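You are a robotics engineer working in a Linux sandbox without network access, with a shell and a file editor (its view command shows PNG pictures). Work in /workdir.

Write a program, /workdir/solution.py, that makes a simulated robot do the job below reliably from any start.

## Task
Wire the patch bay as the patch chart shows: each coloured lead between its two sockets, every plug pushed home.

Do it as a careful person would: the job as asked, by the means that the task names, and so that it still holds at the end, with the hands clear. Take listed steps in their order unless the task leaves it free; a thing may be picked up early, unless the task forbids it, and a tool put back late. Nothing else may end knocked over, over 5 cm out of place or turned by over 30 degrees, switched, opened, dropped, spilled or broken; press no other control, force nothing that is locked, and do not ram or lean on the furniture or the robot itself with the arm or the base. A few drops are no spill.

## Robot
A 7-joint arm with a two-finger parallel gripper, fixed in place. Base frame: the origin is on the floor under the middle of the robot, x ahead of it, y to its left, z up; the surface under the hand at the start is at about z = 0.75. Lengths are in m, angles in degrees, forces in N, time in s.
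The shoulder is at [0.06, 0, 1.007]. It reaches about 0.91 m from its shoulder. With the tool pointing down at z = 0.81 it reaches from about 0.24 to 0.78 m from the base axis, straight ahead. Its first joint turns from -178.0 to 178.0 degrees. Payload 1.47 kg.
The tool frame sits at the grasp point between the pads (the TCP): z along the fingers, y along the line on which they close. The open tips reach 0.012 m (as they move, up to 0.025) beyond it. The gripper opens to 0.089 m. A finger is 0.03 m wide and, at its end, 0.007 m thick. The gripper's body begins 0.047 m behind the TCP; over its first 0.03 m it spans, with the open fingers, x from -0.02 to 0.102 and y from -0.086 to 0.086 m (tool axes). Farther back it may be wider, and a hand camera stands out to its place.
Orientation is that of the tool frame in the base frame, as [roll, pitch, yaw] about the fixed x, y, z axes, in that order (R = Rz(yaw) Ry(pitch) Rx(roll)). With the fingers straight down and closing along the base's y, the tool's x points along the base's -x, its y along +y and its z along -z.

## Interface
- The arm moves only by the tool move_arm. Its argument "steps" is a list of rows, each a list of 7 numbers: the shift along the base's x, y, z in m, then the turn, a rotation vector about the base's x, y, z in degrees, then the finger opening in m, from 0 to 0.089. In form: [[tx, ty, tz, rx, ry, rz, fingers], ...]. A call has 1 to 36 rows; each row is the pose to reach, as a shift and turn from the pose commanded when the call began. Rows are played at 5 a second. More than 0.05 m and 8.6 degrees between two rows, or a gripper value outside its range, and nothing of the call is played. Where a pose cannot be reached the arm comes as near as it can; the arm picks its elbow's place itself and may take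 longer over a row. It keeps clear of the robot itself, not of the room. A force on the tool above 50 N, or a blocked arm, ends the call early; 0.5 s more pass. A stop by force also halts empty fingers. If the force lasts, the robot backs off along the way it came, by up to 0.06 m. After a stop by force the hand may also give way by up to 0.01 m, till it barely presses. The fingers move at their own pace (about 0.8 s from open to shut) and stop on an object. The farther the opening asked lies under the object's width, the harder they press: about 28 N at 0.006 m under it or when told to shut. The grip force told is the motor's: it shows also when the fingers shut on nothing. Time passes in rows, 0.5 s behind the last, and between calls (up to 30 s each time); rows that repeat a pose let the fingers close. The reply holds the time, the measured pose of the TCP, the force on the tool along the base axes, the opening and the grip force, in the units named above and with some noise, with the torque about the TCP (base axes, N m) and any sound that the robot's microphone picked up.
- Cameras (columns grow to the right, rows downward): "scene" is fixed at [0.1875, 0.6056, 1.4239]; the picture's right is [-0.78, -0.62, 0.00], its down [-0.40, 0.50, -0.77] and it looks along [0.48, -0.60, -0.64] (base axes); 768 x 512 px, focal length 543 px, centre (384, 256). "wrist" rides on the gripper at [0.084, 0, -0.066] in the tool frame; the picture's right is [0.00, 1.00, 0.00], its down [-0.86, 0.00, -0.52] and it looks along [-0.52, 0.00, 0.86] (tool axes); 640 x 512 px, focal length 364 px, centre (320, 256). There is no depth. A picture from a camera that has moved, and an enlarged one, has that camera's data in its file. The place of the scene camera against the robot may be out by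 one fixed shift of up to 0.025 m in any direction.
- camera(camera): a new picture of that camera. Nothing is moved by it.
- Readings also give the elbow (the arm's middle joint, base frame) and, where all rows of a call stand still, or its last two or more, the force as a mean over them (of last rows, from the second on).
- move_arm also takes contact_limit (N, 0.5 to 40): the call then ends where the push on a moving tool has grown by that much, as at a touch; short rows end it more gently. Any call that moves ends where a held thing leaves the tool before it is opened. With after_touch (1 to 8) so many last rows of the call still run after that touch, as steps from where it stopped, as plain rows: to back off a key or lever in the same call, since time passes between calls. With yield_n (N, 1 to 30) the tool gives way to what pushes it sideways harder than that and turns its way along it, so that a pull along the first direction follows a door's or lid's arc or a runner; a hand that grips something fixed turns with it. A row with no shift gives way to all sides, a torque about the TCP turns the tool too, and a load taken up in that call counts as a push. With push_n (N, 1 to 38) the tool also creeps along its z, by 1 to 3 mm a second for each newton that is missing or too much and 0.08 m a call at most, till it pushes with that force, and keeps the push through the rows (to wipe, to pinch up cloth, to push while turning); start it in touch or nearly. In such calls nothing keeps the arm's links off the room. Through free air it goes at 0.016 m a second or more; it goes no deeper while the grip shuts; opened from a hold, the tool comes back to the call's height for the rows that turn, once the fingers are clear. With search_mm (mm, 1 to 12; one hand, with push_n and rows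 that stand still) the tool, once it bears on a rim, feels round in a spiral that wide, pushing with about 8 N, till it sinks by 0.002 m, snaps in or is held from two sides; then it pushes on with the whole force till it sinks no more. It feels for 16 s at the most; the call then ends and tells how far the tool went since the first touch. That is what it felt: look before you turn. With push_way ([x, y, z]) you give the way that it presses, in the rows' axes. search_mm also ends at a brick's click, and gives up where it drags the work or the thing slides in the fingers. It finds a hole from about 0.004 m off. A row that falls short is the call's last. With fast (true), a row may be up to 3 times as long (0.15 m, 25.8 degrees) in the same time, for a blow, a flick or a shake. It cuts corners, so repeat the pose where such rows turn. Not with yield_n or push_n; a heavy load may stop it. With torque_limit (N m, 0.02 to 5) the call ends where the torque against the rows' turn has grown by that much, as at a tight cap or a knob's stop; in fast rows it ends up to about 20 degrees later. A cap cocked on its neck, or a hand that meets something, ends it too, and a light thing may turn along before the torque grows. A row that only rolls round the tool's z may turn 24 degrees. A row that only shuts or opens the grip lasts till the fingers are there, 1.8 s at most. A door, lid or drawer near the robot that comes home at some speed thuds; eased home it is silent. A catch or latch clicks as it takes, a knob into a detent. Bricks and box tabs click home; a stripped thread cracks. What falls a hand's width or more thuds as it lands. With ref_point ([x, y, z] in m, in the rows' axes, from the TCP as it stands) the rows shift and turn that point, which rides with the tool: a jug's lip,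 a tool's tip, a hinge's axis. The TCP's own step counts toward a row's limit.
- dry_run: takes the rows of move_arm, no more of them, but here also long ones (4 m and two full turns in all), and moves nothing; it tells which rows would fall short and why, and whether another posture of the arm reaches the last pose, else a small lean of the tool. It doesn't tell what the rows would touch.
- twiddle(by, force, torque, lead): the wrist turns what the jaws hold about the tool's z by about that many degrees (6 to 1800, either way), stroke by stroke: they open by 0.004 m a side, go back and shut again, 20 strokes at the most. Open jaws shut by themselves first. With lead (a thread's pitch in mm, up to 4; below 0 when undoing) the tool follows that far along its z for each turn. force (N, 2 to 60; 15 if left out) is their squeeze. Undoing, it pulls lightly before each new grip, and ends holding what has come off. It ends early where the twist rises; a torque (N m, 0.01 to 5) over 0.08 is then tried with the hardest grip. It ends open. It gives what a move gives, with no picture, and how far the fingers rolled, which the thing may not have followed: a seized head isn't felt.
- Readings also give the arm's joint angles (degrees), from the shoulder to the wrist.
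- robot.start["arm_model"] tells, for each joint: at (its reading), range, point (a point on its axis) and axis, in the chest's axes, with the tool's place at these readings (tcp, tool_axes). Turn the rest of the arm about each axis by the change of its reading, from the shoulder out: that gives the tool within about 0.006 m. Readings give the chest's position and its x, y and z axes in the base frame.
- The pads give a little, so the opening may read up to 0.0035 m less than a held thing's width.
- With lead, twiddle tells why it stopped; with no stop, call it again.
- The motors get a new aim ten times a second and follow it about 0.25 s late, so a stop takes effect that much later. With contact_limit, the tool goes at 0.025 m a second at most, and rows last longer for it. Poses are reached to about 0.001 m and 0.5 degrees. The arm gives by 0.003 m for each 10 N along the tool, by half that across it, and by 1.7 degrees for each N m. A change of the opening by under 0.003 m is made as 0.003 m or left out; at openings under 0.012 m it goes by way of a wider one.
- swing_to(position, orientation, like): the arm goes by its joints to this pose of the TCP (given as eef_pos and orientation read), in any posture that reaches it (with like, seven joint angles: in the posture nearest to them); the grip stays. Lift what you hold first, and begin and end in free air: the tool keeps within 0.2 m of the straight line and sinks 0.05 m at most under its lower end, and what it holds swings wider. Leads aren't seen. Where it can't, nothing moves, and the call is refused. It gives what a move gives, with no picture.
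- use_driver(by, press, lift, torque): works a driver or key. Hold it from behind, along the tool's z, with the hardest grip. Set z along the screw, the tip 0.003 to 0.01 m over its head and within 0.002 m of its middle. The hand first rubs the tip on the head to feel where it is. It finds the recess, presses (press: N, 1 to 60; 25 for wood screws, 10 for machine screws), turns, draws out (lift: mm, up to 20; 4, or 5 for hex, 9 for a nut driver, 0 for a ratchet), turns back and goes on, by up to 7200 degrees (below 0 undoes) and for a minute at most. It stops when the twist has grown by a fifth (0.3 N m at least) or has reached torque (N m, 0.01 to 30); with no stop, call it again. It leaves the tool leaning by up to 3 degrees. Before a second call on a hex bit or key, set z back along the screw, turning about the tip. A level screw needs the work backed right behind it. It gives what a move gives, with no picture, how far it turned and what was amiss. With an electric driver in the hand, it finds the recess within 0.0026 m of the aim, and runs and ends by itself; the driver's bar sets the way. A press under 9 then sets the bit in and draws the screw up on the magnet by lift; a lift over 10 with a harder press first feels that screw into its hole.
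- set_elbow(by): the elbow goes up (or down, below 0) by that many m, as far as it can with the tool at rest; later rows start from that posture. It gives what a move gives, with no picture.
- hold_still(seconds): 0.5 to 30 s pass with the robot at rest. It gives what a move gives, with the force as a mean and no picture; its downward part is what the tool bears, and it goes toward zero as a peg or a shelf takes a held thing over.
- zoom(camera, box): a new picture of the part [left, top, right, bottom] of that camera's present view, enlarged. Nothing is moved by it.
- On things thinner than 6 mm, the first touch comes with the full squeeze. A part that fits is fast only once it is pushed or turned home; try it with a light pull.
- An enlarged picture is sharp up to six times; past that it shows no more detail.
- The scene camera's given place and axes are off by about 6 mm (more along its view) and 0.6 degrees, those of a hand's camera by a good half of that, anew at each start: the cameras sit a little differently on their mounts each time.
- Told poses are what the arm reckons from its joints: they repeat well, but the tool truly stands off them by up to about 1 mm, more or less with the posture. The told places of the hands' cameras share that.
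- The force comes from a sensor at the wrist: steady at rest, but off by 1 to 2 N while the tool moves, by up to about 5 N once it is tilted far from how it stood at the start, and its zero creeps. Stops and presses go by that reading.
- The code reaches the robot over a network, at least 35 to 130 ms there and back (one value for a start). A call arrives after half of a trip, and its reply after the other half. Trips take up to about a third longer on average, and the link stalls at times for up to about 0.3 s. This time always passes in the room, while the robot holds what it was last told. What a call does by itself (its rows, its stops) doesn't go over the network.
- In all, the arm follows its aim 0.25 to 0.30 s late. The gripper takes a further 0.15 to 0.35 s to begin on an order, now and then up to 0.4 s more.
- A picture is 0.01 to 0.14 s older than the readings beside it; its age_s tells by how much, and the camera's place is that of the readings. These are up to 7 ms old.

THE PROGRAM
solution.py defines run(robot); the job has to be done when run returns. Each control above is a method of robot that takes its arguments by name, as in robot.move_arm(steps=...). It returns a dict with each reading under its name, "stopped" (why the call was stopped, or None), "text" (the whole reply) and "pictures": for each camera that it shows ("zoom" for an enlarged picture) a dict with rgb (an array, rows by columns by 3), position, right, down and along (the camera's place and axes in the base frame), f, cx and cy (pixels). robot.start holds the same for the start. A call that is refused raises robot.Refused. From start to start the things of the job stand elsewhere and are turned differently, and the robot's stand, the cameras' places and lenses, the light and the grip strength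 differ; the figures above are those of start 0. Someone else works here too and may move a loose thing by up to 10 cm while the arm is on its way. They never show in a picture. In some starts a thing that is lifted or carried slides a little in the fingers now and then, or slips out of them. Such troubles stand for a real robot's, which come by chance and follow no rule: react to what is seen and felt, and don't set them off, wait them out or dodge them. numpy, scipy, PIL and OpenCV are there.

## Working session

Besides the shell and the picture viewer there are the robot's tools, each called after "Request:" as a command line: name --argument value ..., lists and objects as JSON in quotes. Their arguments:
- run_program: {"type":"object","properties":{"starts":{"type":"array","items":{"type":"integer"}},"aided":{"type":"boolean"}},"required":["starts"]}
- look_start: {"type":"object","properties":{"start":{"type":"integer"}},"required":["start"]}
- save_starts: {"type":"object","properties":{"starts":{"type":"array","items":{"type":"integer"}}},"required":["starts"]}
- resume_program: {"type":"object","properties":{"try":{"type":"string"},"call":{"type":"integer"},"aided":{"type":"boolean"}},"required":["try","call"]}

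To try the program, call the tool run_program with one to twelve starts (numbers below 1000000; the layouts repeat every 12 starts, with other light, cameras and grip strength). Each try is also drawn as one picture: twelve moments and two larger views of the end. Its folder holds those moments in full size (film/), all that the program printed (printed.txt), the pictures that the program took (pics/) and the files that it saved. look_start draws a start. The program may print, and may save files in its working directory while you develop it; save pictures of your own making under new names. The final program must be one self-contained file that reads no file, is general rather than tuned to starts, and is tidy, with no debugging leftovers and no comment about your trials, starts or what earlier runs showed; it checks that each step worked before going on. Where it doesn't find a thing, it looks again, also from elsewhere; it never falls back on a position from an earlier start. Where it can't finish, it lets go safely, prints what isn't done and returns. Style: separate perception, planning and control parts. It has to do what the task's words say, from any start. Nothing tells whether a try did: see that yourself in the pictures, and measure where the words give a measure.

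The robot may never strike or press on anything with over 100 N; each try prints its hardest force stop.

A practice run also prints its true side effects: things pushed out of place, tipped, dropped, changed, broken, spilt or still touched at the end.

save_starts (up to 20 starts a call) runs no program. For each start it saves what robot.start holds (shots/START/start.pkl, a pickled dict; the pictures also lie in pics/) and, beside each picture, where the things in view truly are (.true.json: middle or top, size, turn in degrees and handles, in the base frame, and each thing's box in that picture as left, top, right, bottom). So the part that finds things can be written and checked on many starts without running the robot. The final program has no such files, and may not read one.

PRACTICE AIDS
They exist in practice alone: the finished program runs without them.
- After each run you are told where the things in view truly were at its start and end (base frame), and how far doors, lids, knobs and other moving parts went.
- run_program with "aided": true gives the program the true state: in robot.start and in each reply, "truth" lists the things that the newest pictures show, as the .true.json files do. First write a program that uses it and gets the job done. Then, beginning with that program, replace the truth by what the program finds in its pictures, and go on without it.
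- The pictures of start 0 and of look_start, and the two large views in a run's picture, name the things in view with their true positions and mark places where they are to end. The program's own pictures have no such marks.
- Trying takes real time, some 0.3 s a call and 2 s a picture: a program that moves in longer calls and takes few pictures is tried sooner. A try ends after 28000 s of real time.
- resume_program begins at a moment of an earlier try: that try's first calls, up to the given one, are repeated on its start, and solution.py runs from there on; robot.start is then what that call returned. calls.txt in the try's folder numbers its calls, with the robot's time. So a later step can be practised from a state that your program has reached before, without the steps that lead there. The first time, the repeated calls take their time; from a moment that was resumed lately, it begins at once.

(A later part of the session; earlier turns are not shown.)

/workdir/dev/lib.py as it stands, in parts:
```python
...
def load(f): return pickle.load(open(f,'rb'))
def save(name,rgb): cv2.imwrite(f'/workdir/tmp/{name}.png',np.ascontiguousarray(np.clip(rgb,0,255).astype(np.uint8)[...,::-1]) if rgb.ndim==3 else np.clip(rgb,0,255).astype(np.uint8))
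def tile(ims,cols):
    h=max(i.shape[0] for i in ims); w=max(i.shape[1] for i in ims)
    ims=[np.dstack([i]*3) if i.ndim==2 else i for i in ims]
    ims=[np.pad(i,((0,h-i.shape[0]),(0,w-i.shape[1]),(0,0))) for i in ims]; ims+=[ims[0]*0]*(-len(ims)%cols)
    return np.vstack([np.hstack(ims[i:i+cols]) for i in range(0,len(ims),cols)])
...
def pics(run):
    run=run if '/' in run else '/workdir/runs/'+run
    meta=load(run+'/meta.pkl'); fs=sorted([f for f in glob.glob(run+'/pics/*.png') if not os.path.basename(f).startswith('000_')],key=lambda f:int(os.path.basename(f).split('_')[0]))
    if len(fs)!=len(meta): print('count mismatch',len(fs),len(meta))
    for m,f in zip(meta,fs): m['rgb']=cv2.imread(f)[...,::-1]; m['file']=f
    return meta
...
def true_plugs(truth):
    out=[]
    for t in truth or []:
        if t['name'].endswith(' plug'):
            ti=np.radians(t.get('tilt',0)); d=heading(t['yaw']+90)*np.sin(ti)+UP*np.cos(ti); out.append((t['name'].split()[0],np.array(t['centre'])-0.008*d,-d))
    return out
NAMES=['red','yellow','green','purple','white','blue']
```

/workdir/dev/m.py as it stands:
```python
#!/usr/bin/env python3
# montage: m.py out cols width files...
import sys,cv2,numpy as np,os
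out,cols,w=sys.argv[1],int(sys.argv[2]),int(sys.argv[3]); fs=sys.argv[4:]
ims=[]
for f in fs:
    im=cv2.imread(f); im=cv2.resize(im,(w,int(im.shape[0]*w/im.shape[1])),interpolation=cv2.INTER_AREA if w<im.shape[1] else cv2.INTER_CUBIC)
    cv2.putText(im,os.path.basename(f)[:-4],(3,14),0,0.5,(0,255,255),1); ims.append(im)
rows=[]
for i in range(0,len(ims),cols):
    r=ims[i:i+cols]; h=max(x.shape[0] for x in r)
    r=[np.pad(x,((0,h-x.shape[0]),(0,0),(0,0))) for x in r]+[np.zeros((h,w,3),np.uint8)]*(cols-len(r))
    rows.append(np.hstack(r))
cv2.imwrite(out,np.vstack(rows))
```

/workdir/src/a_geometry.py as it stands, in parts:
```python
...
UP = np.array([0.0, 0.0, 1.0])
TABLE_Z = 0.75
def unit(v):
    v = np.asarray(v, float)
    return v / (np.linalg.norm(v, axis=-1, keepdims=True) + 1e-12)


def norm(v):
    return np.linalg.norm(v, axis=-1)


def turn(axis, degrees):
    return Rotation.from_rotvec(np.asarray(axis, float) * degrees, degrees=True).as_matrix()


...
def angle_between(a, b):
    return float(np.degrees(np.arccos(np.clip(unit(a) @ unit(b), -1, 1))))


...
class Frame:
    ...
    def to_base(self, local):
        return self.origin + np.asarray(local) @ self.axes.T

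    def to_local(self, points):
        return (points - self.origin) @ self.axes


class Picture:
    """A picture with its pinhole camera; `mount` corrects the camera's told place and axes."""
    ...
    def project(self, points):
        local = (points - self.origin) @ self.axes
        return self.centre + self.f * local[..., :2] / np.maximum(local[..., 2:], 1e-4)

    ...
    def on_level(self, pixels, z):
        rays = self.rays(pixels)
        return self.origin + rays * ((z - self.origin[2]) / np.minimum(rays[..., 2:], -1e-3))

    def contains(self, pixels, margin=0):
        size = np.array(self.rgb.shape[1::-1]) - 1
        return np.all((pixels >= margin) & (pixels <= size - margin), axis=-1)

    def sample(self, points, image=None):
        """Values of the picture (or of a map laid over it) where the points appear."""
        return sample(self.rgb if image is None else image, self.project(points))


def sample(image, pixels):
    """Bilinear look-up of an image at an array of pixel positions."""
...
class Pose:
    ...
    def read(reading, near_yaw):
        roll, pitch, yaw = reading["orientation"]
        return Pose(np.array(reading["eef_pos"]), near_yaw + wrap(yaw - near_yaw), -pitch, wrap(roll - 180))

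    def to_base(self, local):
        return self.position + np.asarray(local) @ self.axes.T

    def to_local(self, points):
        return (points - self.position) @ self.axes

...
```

View /workdir/tmp/a.png

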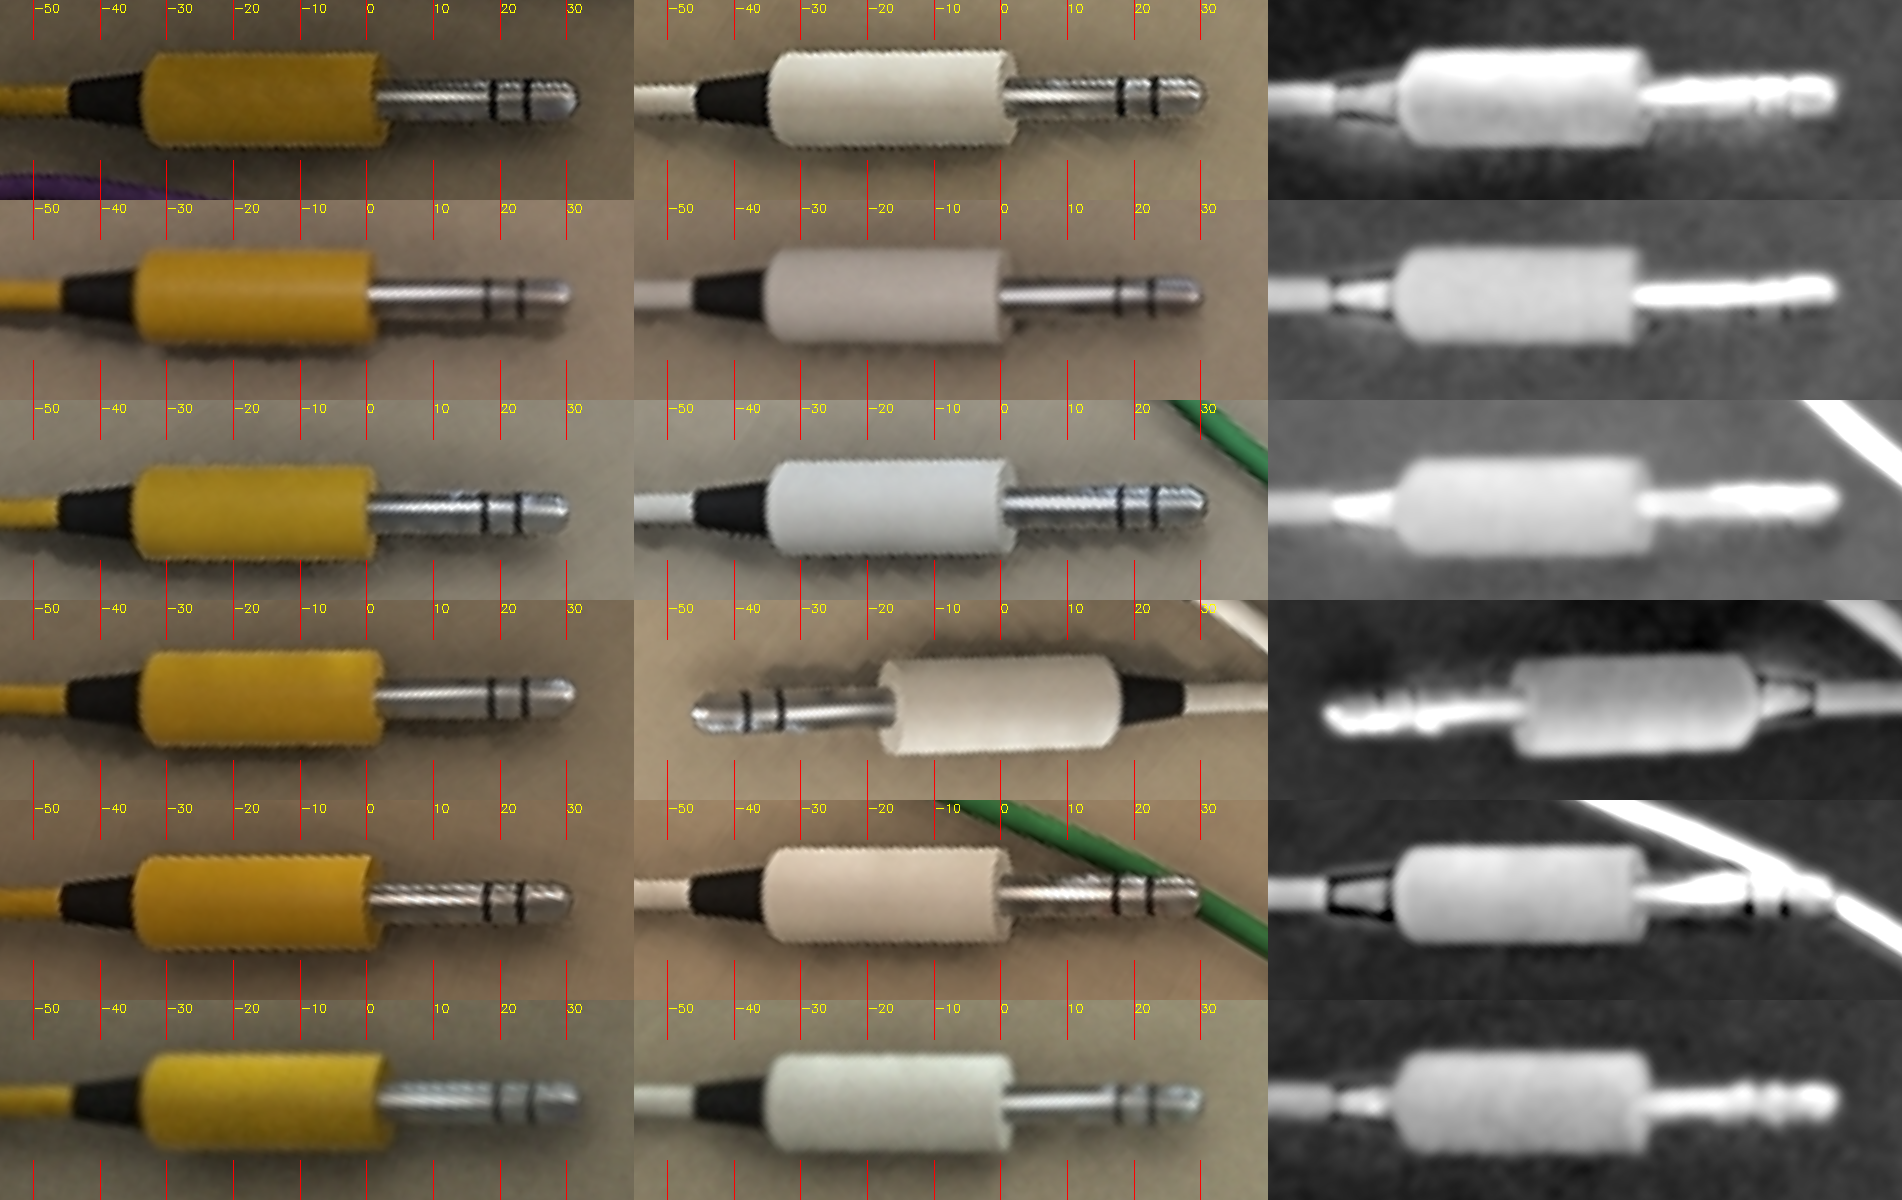

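```bash
cd /workdir; cat > src/d_plugs.py <<'E'
# ---------------------------------------------------------------------------
# Perception: the plugs
# ---------------------------------------------------------------------------

SHAFT_LENGTH, BARREL_LENGTH, SLEEVE_LENGTH = 0.030, 0.034, 0.012
BARREL_RADIUS = 0.007
LYING_Z = TABLE_Z + BARREL_RADIUS
CLEARLY_SEEN = 0.6


@dataclass
class Plug:
    """A plug: where its shaft leaves the barrel, which way its tip points, and how well each picture bears it out."""
    front: np.ndarray
    way: np.ndarray
    support: np.ndarray = None

    def at(self, along):
        return self.front + np.multiply.outer(along, self.way)

    @property
    def tip(self):
        return self.at(SHAFT_LENGTH)

    @property
    def middle(self):
        return self.at(-BARREL_LENGTH / 2)

    @property
    def tail(self):
        return self.at(-BARREL_LENGTH - SLEEVE_LENGTH)

    @property
    def droop(self):
        return angle_between(self.way, UP) - 90

    def inside(self, frame):
        return Plug(frame.to_local(self.front), self.way @ frame.axes, self.support)

    def outside(self, frame):
        return Plug(frame.to_base(self.front), frame.axes @ self.way, self.support)


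def ramp(values, zero, one):
    return np.clip((values - zero) / (one - zero), 0, 1)


def chroma(rgb):
    """Colour without brightness, as (warm against cold, green against magenta)."""
    return np.log(np.asarray(rgb, np.float32) + 4) @ np.float32([[1, -0.58], [0, 1.16], [-1, -0.58]])


def tint_map(picture, rgb, paper):
    """How much each pixel has the given colour, from 0 to 1."""
    smooth = cv2.GaussianBlur(picture.rgb.astype(np.float32), (0, 0), 0.7)
    light = smooth.max(2) / np.percentile(smooth[::8, ::8].max(2), 90)
    wanted = chroma(rgb) - chroma(paper)
    if norm(wanted) < 0.3:
        warm, green = np.moveaxis(chroma(smooth) - chroma(rgb), -1, 0)
        tint = ramp(warm, 0.14, 0.04) * ramp(warm, -0.22, -0.1) * ramp(abs(green), 0.12, 0.05) * ramp(light, 0.3, 0.5)
    else:
        seen = chroma(smooth) - chroma(paper)
        along = seen @ unit(wanted)
        tint = ramp(along / norm(wanted), 0.27, 0.5) * ramp(along / (norm(seen) + 1e-6), 0.86, 0.95) * ramp(light, 0.1, 0.2)
    return tint.astype(np.float32)


class Sight:
    """One picture, prepared for finding the plugs of one colour.

    Probes are laid out round a plug in millimetres as (along its axis, across it, bulge of a rim, along its image)."""

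    OUTLINE = np.array([[s, 7 * side, 0, 0, 0, side, 0, 0] for s in (-3, -9, -16, -23, -29) for side in (-1, 1)]
                       + [[0, 5.2 * side, 4.7, 0, 0, 0, 0, 1] for side in (-1, 1)] * 2
                       + [[-33.5, 4.8 * side, -3.5, 0, 0, 0, 0, -1] for side in (-1, 1)] * 2).reshape(-1, 2, 4)
    CORE = np.array([[s, w, 0, 0] for s in (-7, -14, -21, -27) for w in (-2.5, 2.5)])
    SLEEVE = np.array([[s, w, -2, 0] for s in (-39, -43) for w in (-1.8, 1.8)])
    RINGS = np.array([[s, w, 0, 0] for s in (15.8, 18.3, 20.8, 23.3, 25.8) for w in (-1.8, 0, 1.8)])

    def __init__(self, picture, rgb, paper):
        self.picture = picture
        self.tint = tint_map(picture, rgb, paper)
        self.light = np.log(picture.rgb.max(2).astype(np.float32) + 8)

    def pixels(self, fronts, ways, probes):
        """Where the probes appear for each of many poses."""
        view = unit(fronts - self.picture.origin)
        across = unit(np.cross(ways, view))
        along = np.cross(view, across)
        slant = np.abs((ways * view).sum(-1, keepdims=True))
        return self.picture.project(fronts[:, None] + probes @ np.stack([ways, across, slant * along, along], 1) / 1000)

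    def match(self, fronts, ways, margins=(0.7, 1.5, 2.6)):
        """How well plugs in these poses explain the picture, from about 0 to 1."""
        def probe(image, probes):
            return sample(image, self.pixels(fronts, ways, probes))

        edge, outward = self.OUTLINE[:, 0], self.OUTLINE[:, 1]
        inner, outer = (probe(self.tint, np.vstack([edge + side * m * outward for m in margins])) for side in (-1, 1))
        core = probe(self.tint, self.CORE).mean(1)
        sleeve = ramp(probe(self.light, self.CORE).mean(1, keepdims=True) - probe(self.light, self.SLEEVE), 0.2, 0.9).mean(1)
        shaft = probe(self.light, self.RINGS).reshape(-1, 5, 3).mean(2)
        rings = ramp(np.minimum(shaft[:, :3:2], shaft[:, 2::2]) - shaft[:, 1::2], 0, 0.3).mean(1)
        in_view = self.picture.contains(self.picture.project(fronts - 0.017 * ways), 5)
        return (inner - outer).mean(1) * (0.5 + 0.5 * core) * (0.6 + 0.4 * sleeve + 0.15 * rings) * in_view

    def seeds(self):
        """Pixels in the middle of coloured areas about as wide as a barrel."""
        depth = cv2.distanceTransform(np.uint8(cv2.blur(self.tint, (3, 3)) > 0.5), cv2.DIST_L2, 5)
        rows, columns = np.nonzero((depth >= 2.5) & (depth > ndimage.maximum_filter(depth, 7) - 0.3))
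        pixels, widths = np.c_[columns, rows], depth[rows, columns]
        places = self.picture.on_level(pixels, LYING_Z)
        sizes = widths * self.picture.depth(places) / self.picture.f / BARREL_RADIUS
        chosen = []
        for k in sorted(np.flatnonzero((sizes > 0.6) & (sizes < 2.5) & (places[:, 0] > 0.15)), key=lambda k: -widths[k]):
            if not chosen or norm(pixels[chosen] - pixels[k]).min() > 2 * widths[k]:
                chosen.append(k)
        return pixels[chosen]

    def first_guess(self, pixel):
        """The best of a coarse set of poses whose barrel covers the pixel."""
        levels = [self.picture.on_level(pixel, LYING_Z + height) for height in (0, 0.055)]
        ways = [turn(UP, yaw) @ turn([0, 1, 0], droop)[:, 0] for droop in (0, 35, 65) for yaw in range(0, 360, 15)]
        ways = np.repeat(ways, 5, 0)
        fronts = np.vstack([level + ways * np.resize(np.linspace(0.007, 0.027, 5), (len(ways), 1)) for level in levels])
        ways = np.vstack([ways] * len(levels))
        scores = self.match(fronts, ways, margins=(2.6,))
        return Plug(fronts[scores.argmax()], ways[scores.argmax()], scores.max(keepdims=True))


def plausibility(fronts, ways):
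    """A plug does not sink into the table, and most often it lies flat on it."""
    sag = BARREL_RADIUS * np.hypot(ways[:, 0], ways[:, 1])
    ends = [SHAFT_LENGTH * ways[:, 2] - 0.3 * sag, -sag, -BARREL_LENGTH * ways[:, 2] - sag]
    gap = fronts[:, 2] + np.min(ends, 0) - TABLE_Z
    return 60 * np.minimum(gap + 0.001, 0) - 0.05 * ramp(gap, 0.001, 0.006) - 0.03 * ramp(abs(ways[:, 2]), 0, 0.15)


def polish(sights, plug, shift=0.002, swing=0.12):
    """Improve a plug's pose by a shrinking random search."""
    random = np.random.default_rng(0)
    mean, spread = np.r_[plug.middle, plug.way], np.diag(np.repeat([shift, swing], 3) ** 2)
    for _ in range(12):
        trials = np.vstack([mean, random.multivariate_normal(mean, spread, 120)])
        ways = trials[:, 3:] = unit(trials[:, 3:])
        fronts = trials[:, :3] + ways * BARREL_LENGTH / 2
        support = np.array([sight.match(fronts, ways) for sight in sights])
        best = np.argsort(-np.maximum(support, 0.25).sum(0) - plausibility(fronts, ways))[:15]
        steps = trials[best] - mean
        mean, spread = trials[best].mean(0), 0.3 * spread + 0.7 * steps.T @ steps / len(best)
    return Plug(fronts[best[0]], ways[best[0]], support[:, best[0]])


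def settle_depth(sights, seen_by, plug):
    """Of the poses that look alike from one camera, the one that suits all pictures best."""
    view = unit(plug.middle - seen_by.picture.origin)
    flat = unit(plug.way - (plug.way @ view) * view)
    heights, slants = (grid.reshape(-1, 1) for grid in np.meshgrid(np.arange(0, 0.13, 0.004), np.arange(-1.2, 1.21, 0.15)))
    ways = np.cos(slants) * flat + np.sin(slants) * view
    fronts = plug.middle + view * (LYING_Z + heights - plug.middle[2]) / view[2] + ways * BARREL_LENGTH / 2
    best = sum(sight.match(fronts, ways, margins=(2.6,)) for sight in sights).argmax()
    return Plug(fronts[best], ways[best])


def distinct(plugs):
    kept = []
    for plug in sorted(plugs, key=lambda plug: -plug.support.sum()):
        if all(norm(plug.middle - other.middle) > 0.012 for other in kept):
            kept.append(plug)
    return kept


def find_plugs(sights):
    """The plugs of one colour that show clearly, best first."""
    found = []
    for sight in sights:
        guesses = distinct([sight.first_guess(pixel) for pixel in sight.seeds()])
        for guess in guesses[:6]:
            plug = polish([sight], guess) if guess.support[0] > 0.35 else guess
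            if plug.support[0] > 0.45:
                found.append(polish(sights, settle_depth(sights, sight, plug)) if len(sights) > 1 else plug)
    return [plug for plug in distinct(found) if plug.support.max() > CLEARLY_SEEN]


E
cat >> dev/lib.py <<'E'
def draw(im,P,pl,col=(0,255,255),txt=None):
    side=unit(np.cross(pl.way,pl.front-P.origin))
    o=[(30,3.2),(0,3.2),(0,7),(-34,7),(-34,4),(-46,3)]; o=o+[(s,-w) for s,w in o[::-1]]
    px=P.project(np.array([pl.front+s/1e3*pl.way+w/1e3*side for s,w in o]))
    if np.abs(px).max()>5000: return
    cv2.polylines(im,[np.int32(px*16)],True,col,1,cv2.LINE_AA,4)
    if txt: cv2.putText(im,txt,tuple(np.int32(px[0])),0,0.45,col)
E
cat > dev/t9.py <<'E'
exec(open('/workdir/dev/lib.py').read())
M=load('tmp/cal15.pkl'); out=[]
for s in map(int,sys.argv[1:]):
    m=pics(f'015_start{s}'); mount,o,A,cols,paper=M[s]; t0=time.time(); errs=[]; sc=[]
    T=[]
    for d in m:
        for n,F,t in true_plugs(d['truth']):
            if not any(norm(F-x[1])<0.003 for x in T): T.append((n,F,t))
    for grp in [[k] for k in (7,8,9,11,12)]+[[13,14],[15,16]]:
        Ps=[Picture(m[k],mount) for k in grp]; im=Ps[0].rgb.copy(); bad=False
        for n,c in zip(NAMES,cols):
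            if len(grp)>1 and n not in('yellow','white'): continue
            pl=find_plugs([Sight(P,c,paper) for P in Ps])
            for p in pl:
                draw(im,Ps[0],p,txt=n[0]+' '.join('%.2f'%x for x in p.support))
                e=[(norm(p.at(-0.008)-(F-0.008*t)),min(angle_between(p.way,t),angle_between(p.way,-t)),p.way[0]) for nn,F,t in T if nn==n]
                if e and min(e)[0]<0.004 and min(e)[1]<8 and p.way[0]<0: errs.append(min(e)[:2]); sc.append(p.support.max())
                elif len(e)==2: bad=True; print(s,grp,n,'FALSE',p.front,p.way,p.support,np.array(min(e)))
            for nn,F,t in T:
                px=Ps[0].project(np.array([F+0.03*t,F-0.046*t]))
                if nn==n and Ps[0].contains(px).all() and px[:,1].max()<300 and not any(norm(p.at(-.008)-F+0.008*t)<0.01 for p in pl): bad=True; print(s,grp,n,'MISS',F)
        if bad: out.append(im)
    print(s,len(errs),np.mean(errs,0),np.max(errs,0),'score',np.percentile(sc,[0,10,50]).round(2),round(time.time()-t0))
if out: save('a',tile(out[:9],3))
E
python3 dev/t9.py 12 13 14 15 18 21
```

```text
12 [7] white FALSE [0.6335 0.0907 0.7922] [ 0.2434  0.2427 -0.9391] [0.7936] [ 0.2011 75.6619  0.2434]
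12 [8] white FALSE [0.4758 0.2619 0.8042] [-0.8905 -0.1103 -0.4413] [0.8494] [ 0.0558 26.8317 -0.8905]
12 [9] green FALSE [0.4781 0.3061 0.7754] [-0.5855 -0.1008 -0.8044] [0.8614] [ 0.0259 54.2903 -0.5855]
12 [9] green FALSE [0.4786 0.3498 0.775 ] [-0.5973 -0.0025 -0.802 ] [0.8583] [ 0.025  53.3327 -0.5973]
12 [9] white FALSE [0.4593 0.2022 0.7597] [-0.9985 -0.0212  0.0499] [1.0423] [ 0.0044  2.8682 -0.9985]
12 [11] yellow FALSE [ 0.5732 -0.3346  0.7797] [-0.3597  0.0905 -0.9287] [0.9077] [ 0.0341 68.7382 -0.3597]
12 [15, 16] white FALSE [0.3091 0.2411 0.8547] [-0.4326 -0.506  -0.7462] [0.1718 0.8062] [ 0.1868 63.8109 -0.4326]
12 26 [0.0026 1.3941] [0.0038 5.4232] score [0.92 0.99 1.05] 14
13 [7] red FALSE [0.4185 0.1252 0.7843] [-0.8976  0.2239 -0.3797] [0.8514] [ 0.0353 23.3353 -0.8976]
13 [7] red FALSE [0.4152 0.0826 0.7885] [-0.9082  0.1806 -0.3775] [0.8434] [ 0.0395 22.5594 -0.9082]
13 [7] white FALSE [0.6351 0.2616 0.757 ] [-0.9378  0.3094 -0.1575] [0.9495] [ 0.0013 10.9987 -0.9378]
13 [7] white FALSE [0.6442 0.306  0.7575] [-0.9405  0.308  -0.1438] [0.9439] [ 0.0021 10.2807 -0.9405]
13 [8] red FALSE [0.428  0.1193 0.7984] [-0.7246 -0.3989 -0.5619] [0.7844] [ 0.0526 47.8845 -0.7246]
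13 [9] red FALSE [0.4073 0.145  0.7718] [-0.7563 -0.2768 -0.5927] [0.9123] [ 0.0237 44.1967 -0.7563]
13 [11] yellow FALSE [ 0.4426 -0.3692  0.757 ] [-0.8635  0.4693 -0.1848] [1.0608] [ 0.0019 10.6636 -0.8635]
13 [11] blue FALSE [ 0.5679 -0.2494  0.7776] [-0.2922  0.3454 -0.8918] [0.7831] [ 0.0301 70.6023 -0.2922]
13 [11] blue MISS [ 0.5721 -0.245   0.757 ]
13 21 [0.0016 1.4881] [0.0033 7.5291] score [0.78 0.95 1.04] 17
14 [7] yellow FALSE [ 0.5332 -0.2357  0.7789] [-0.8234 -0.3183 -0.4698] [0.9373] [ 0.0322 35.1423 -0.8234]
14 [7] white FALSE [0.5208 0.1931 0.7966] [-0.1165  0.4979 -0.8594] [0.7534] [ 0.2114 77.3828 -0.1165]
14 [8] red FALSE [0.4809 0.3105 0.7824] [-0.7494 -0.4659 -0.4705] [0.8991] [ 0.0311 28.0906 -0.7494]
14 [9] red FALSE [0.494  0.2701 0.7633] [-0.8671 -0.4691  0.1676] [1.0764] [ 0.0066 10.6705 -0.8671]
14 [9] red FALSE [0.4701 0.3071 0.7603] [-0.8526 -0.5178  0.0706] [1.0617] [ 0.0044  4.4009 -0.8526]
14 [9] white FALSE [0.5216 0.1908 0.8036] [ 0.3065 -0.4402 -0.844 ] [0.8058] [ 0.211  65.2567  0.3065]
14 [9] white FALSE [0.5679 0.1869 0.8029] [ 0.4045 -0.4137 -0.8156] [0.6578] [ 0.1871 59.5557  0.4045]
14 [9] white FALSE [0.4742 0.1605 0.7892] [ 0.1103 -0.3831 -0.9171] [0.6469] [ 0.2612 77.5426  0.1103]
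14 25 [0.0018 1.4912] [0.0034 4.4319] score [0.89 0.99 1.05] 14
15 [7] red FALSE [0.5798 0.1876 0.7571] [-0.9763  0.1653 -0.1397] [1.056] [ 0.0033  9.7838 -0.9763]
15 [7] green FALSE [0.4174 0.2975 0.7567] [-0.7946  0.5786 -0.1841] [0.8797] [ 0.0043  9.5062 -0.7946]
15 [7] white FALSE [ 0.6676 -0.0491  0.8036] [ 0.2404 -0.0717 -0.968 ] [0.7505] [ 0.3153 79.8942  0.2404]
15 [8] green FALSE [0.4198 0.2982 0.7611] [-0.851   0.4106 -0.3275] [0.9117] [ 0.0075 18.1749 -0.851 ]
15 [8] green FALSE [0.427  0.2993 0.7746] [-0.8     0.2883 -0.5262] [0.7977] [ 0.0238 31.8883 -0.8   ]
15 [15, 16] white FALSE [0.3902 0.1775 0.7618] [-0.839  -0.5335  0.1072] [0.     1.0218] [ 0.0043  6.1709 -0.839 ]
15 [15, 16] white FALSE [ 0.5289 -0.0674  0.8491] [-0.6033 -0.0999  0.7912] [0.7104 0.    ] [ 0.2534 54.8232 -0.6033]
15 17 [0.0026 2.5021] [0.0036 6.9054] score [0.91 0.94 1.04] 14
18 [7] white FALSE [0.4345 0.2985 0.7563] [-0.9712  0.2381  0.0083] [0.7792] [ 0.006   6.1381 -0.9712]
18 [7] blue FALSE [ 0.4881 -0.2362  0.7998] [-0.795  -0.374  -0.4776] [0.7418] [ 0.0496 36.1424 -0.795 ]
18 [8] green FALSE [0.5941 0.4159 0.7796] [-0.5393 -0.1584 -0.827 ] [0.7769] [ 0.0294 56.3434 -0.5393]
18 [8] green FALSE [0.6136 0.378  0.7756] [-0.4869 -0.2457 -0.8382] [0.7557] [ 0.0255 56.9529 -0.4869]
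18 [8] green MISS [0.5918 0.4165 0.757 ]
18 [8] white FALSE [0.4476 0.2999 0.782 ] [-0.9253  0.0795 -0.3708] [0.8732] [ 0.0288 17.772  -0.9253]
18 [8] white FALSE [0.4491 0.2605 0.7837] [-0.8569 -0.3956 -0.3304] [0.8429] [ 0.0334 19.3727 -0.8569]
18 [8] white FALSE [0.4543 0.265  0.7988] [-0.8515 -0.3885 -0.3523] [0.8311] [ 0.0501 20.6805 -0.8515]
18 [9] white FALSE [0.4372 0.296  0.764 ] [-0.9657  0.1865  0.1809] [0.9564] [ 0.0044 15.4208 -0.9657]
18 [11] yellow FALSE [ 0.519  -0.3764  0.7772] [-0.4728  0.2396 -0.8479] [0.9543] [ 0.0286 58.1771 -0.4728]
18 [11] yellow FALSE [ 0.5144 -0.3755  0.7922] [-0.4343  0.2266 -0.8718] [0.9291] [ 0.0446 60.8752 -0.4343]
18 [11] yellow MISS [ 0.5245 -0.3781  0.757 ]
18 [12] yellow FALSE [ 0.5455 -0.3372  0.7835] [-0.766   0.354  -0.5366] [0.9771] [ 0.0309 32.4617 -0.766 ]
18 [12] yellow FALSE [ 0.5292 -0.3759  0.7843] [-0.8105  0.263  -0.5233] [0.9613] [ 0.0319 31.6849 -0.8105]
18 [12] white FALSE [ 0.6643 -0.1894  0.8104] [ 0.2218  0.4708 -0.8539] [0.6769] [ 0.4991 67.1631  0.2218]
18 [15, 16] white FALSE [0.4378 0.295  0.7593] [-0.9801  0.1721  0.0992] [0.7688 0.932 ] [ 0.0018 10.7417 -0.9801]
18 13 [0.0022 1.9279] [0.0036 5.7101] score [0.79 0.96 1.04] 11
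21 [7] red FALSE [0.4545 0.0518 0.7778] [-0.8052  0.4766 -0.3529] [0.8977] [ 0.0256 20.708  -0.8052]
21 [7] green FALSE [0.5734 0.2999 0.7563] [-0.953  -0.2695 -0.1388] [0.8398] [ 0.0015 10.098  -0.953 ]
21 [7] white FALSE [ 0.5842 -0.1804  0.8087] [ 0.0413 -0.4797 -0.8765] [0.6255] [ 0.3485 81.4831  0.0413]
21 [8] red FALSE [0.4582 0.0777 0.7854] [-0.848   0.0377 -0.5287] [0.7808] [ 0.0434 42.3446 -0.848 ]
21 [8] white FALSE [0.56   0.2049 0.7653] [ 0.8056 -0.3659 -0.466 ] [0.7034] [ 0.0212 29.8594  0.8056]
21 [9] green FALSE [0.564  0.3051 0.7892] [-0.2054 -0.3775 -0.903 ] [0.7091] [ 0.0423 70.6175 -0.2054]
21 [9] green MISS [0.5726 0.3    0.757 ]
21 24 [0.0015 1.1432] [0.0027 4.3899] score [0.85 0.91 0.98] 13
```

View /workdir/tmp/a.png

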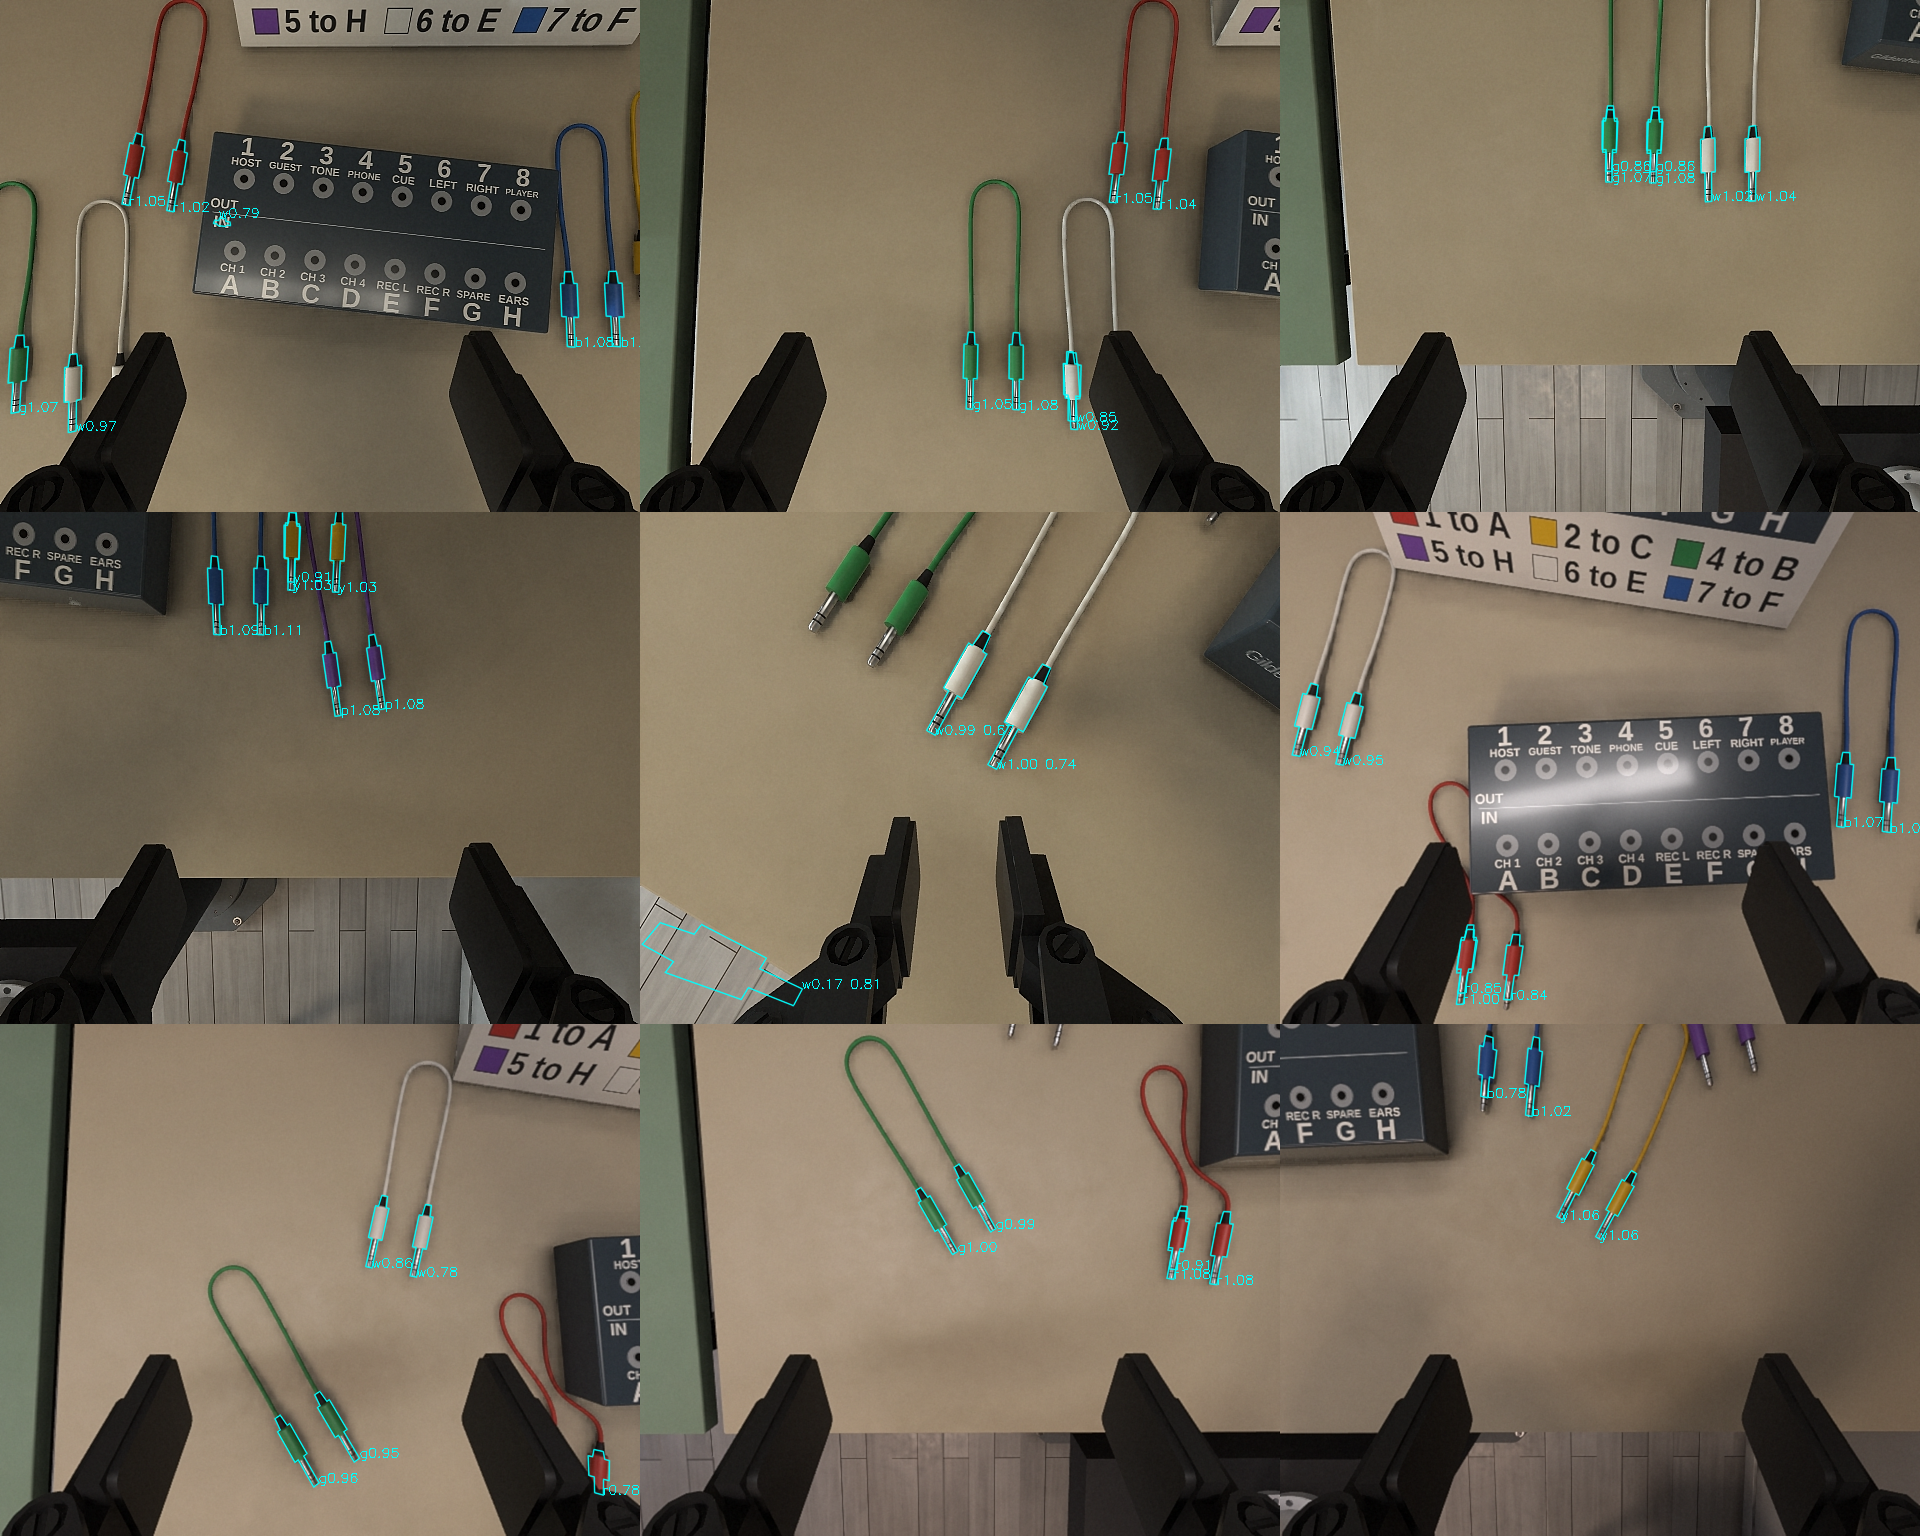

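```bash
cd /workdir; python3 - <<'E'
import re,numpy as np
for s in (3,9,11):
    o=[]
    for l in open(f'runs/007_start{s}/printed.txt'):
        m=re.match(r'(\d+) \((\[.*?\]), (\[.*?\])',l)
        if m: o.append(f"{eval(m[2])[2]:.2f}:{np.linalg.norm(eval(m[3])):.0f}")
        if l.startswith('L'): o.append(l[:7])
    print(s,' '.join(o))
E
python3 dev/m.py tmp/a.png 5 390 $(for s in 3 9 11; do ls runs/007_start$s/pics/*zoom.png; done)
```

```text
3 L 0.084 0.80:1 0.82:2 0.83:4 0.84:6 0.84:9 0.86:11 0.88:12 0.90:11 0.92:11 0.94:13 0.96:12 0.98:10 1.00:11 1.02:10 1.04:11 1.06:12 1.08:4 1.10:10 1.12:1 1.14:1 1.14:1
9 L 0.115 0.81:1 0.84:1 0.86:3 0.87:4 0.87:4 0.89:8 0.91:8 0.93:10 0.95:9 0.97:9 0.99:10 1.01:11 1.03:10 1.05:12 1.08:1 1.09:10 1.11:1 1.13:1 1.15:0 1.17:1 1.18:0
11 L 0.092 0.80:1 0.82:2 0.84:3 0.85:4 0.85:7 0.87:8 0.89:9 0.91:8 0.93:8 0.95:10 0.97:9 0.99:9 1.01:8 1.03:6 1.05:1 1.07:0 1.09:1 1.09:1 1.10:1 1.11:1 1.11:1
```

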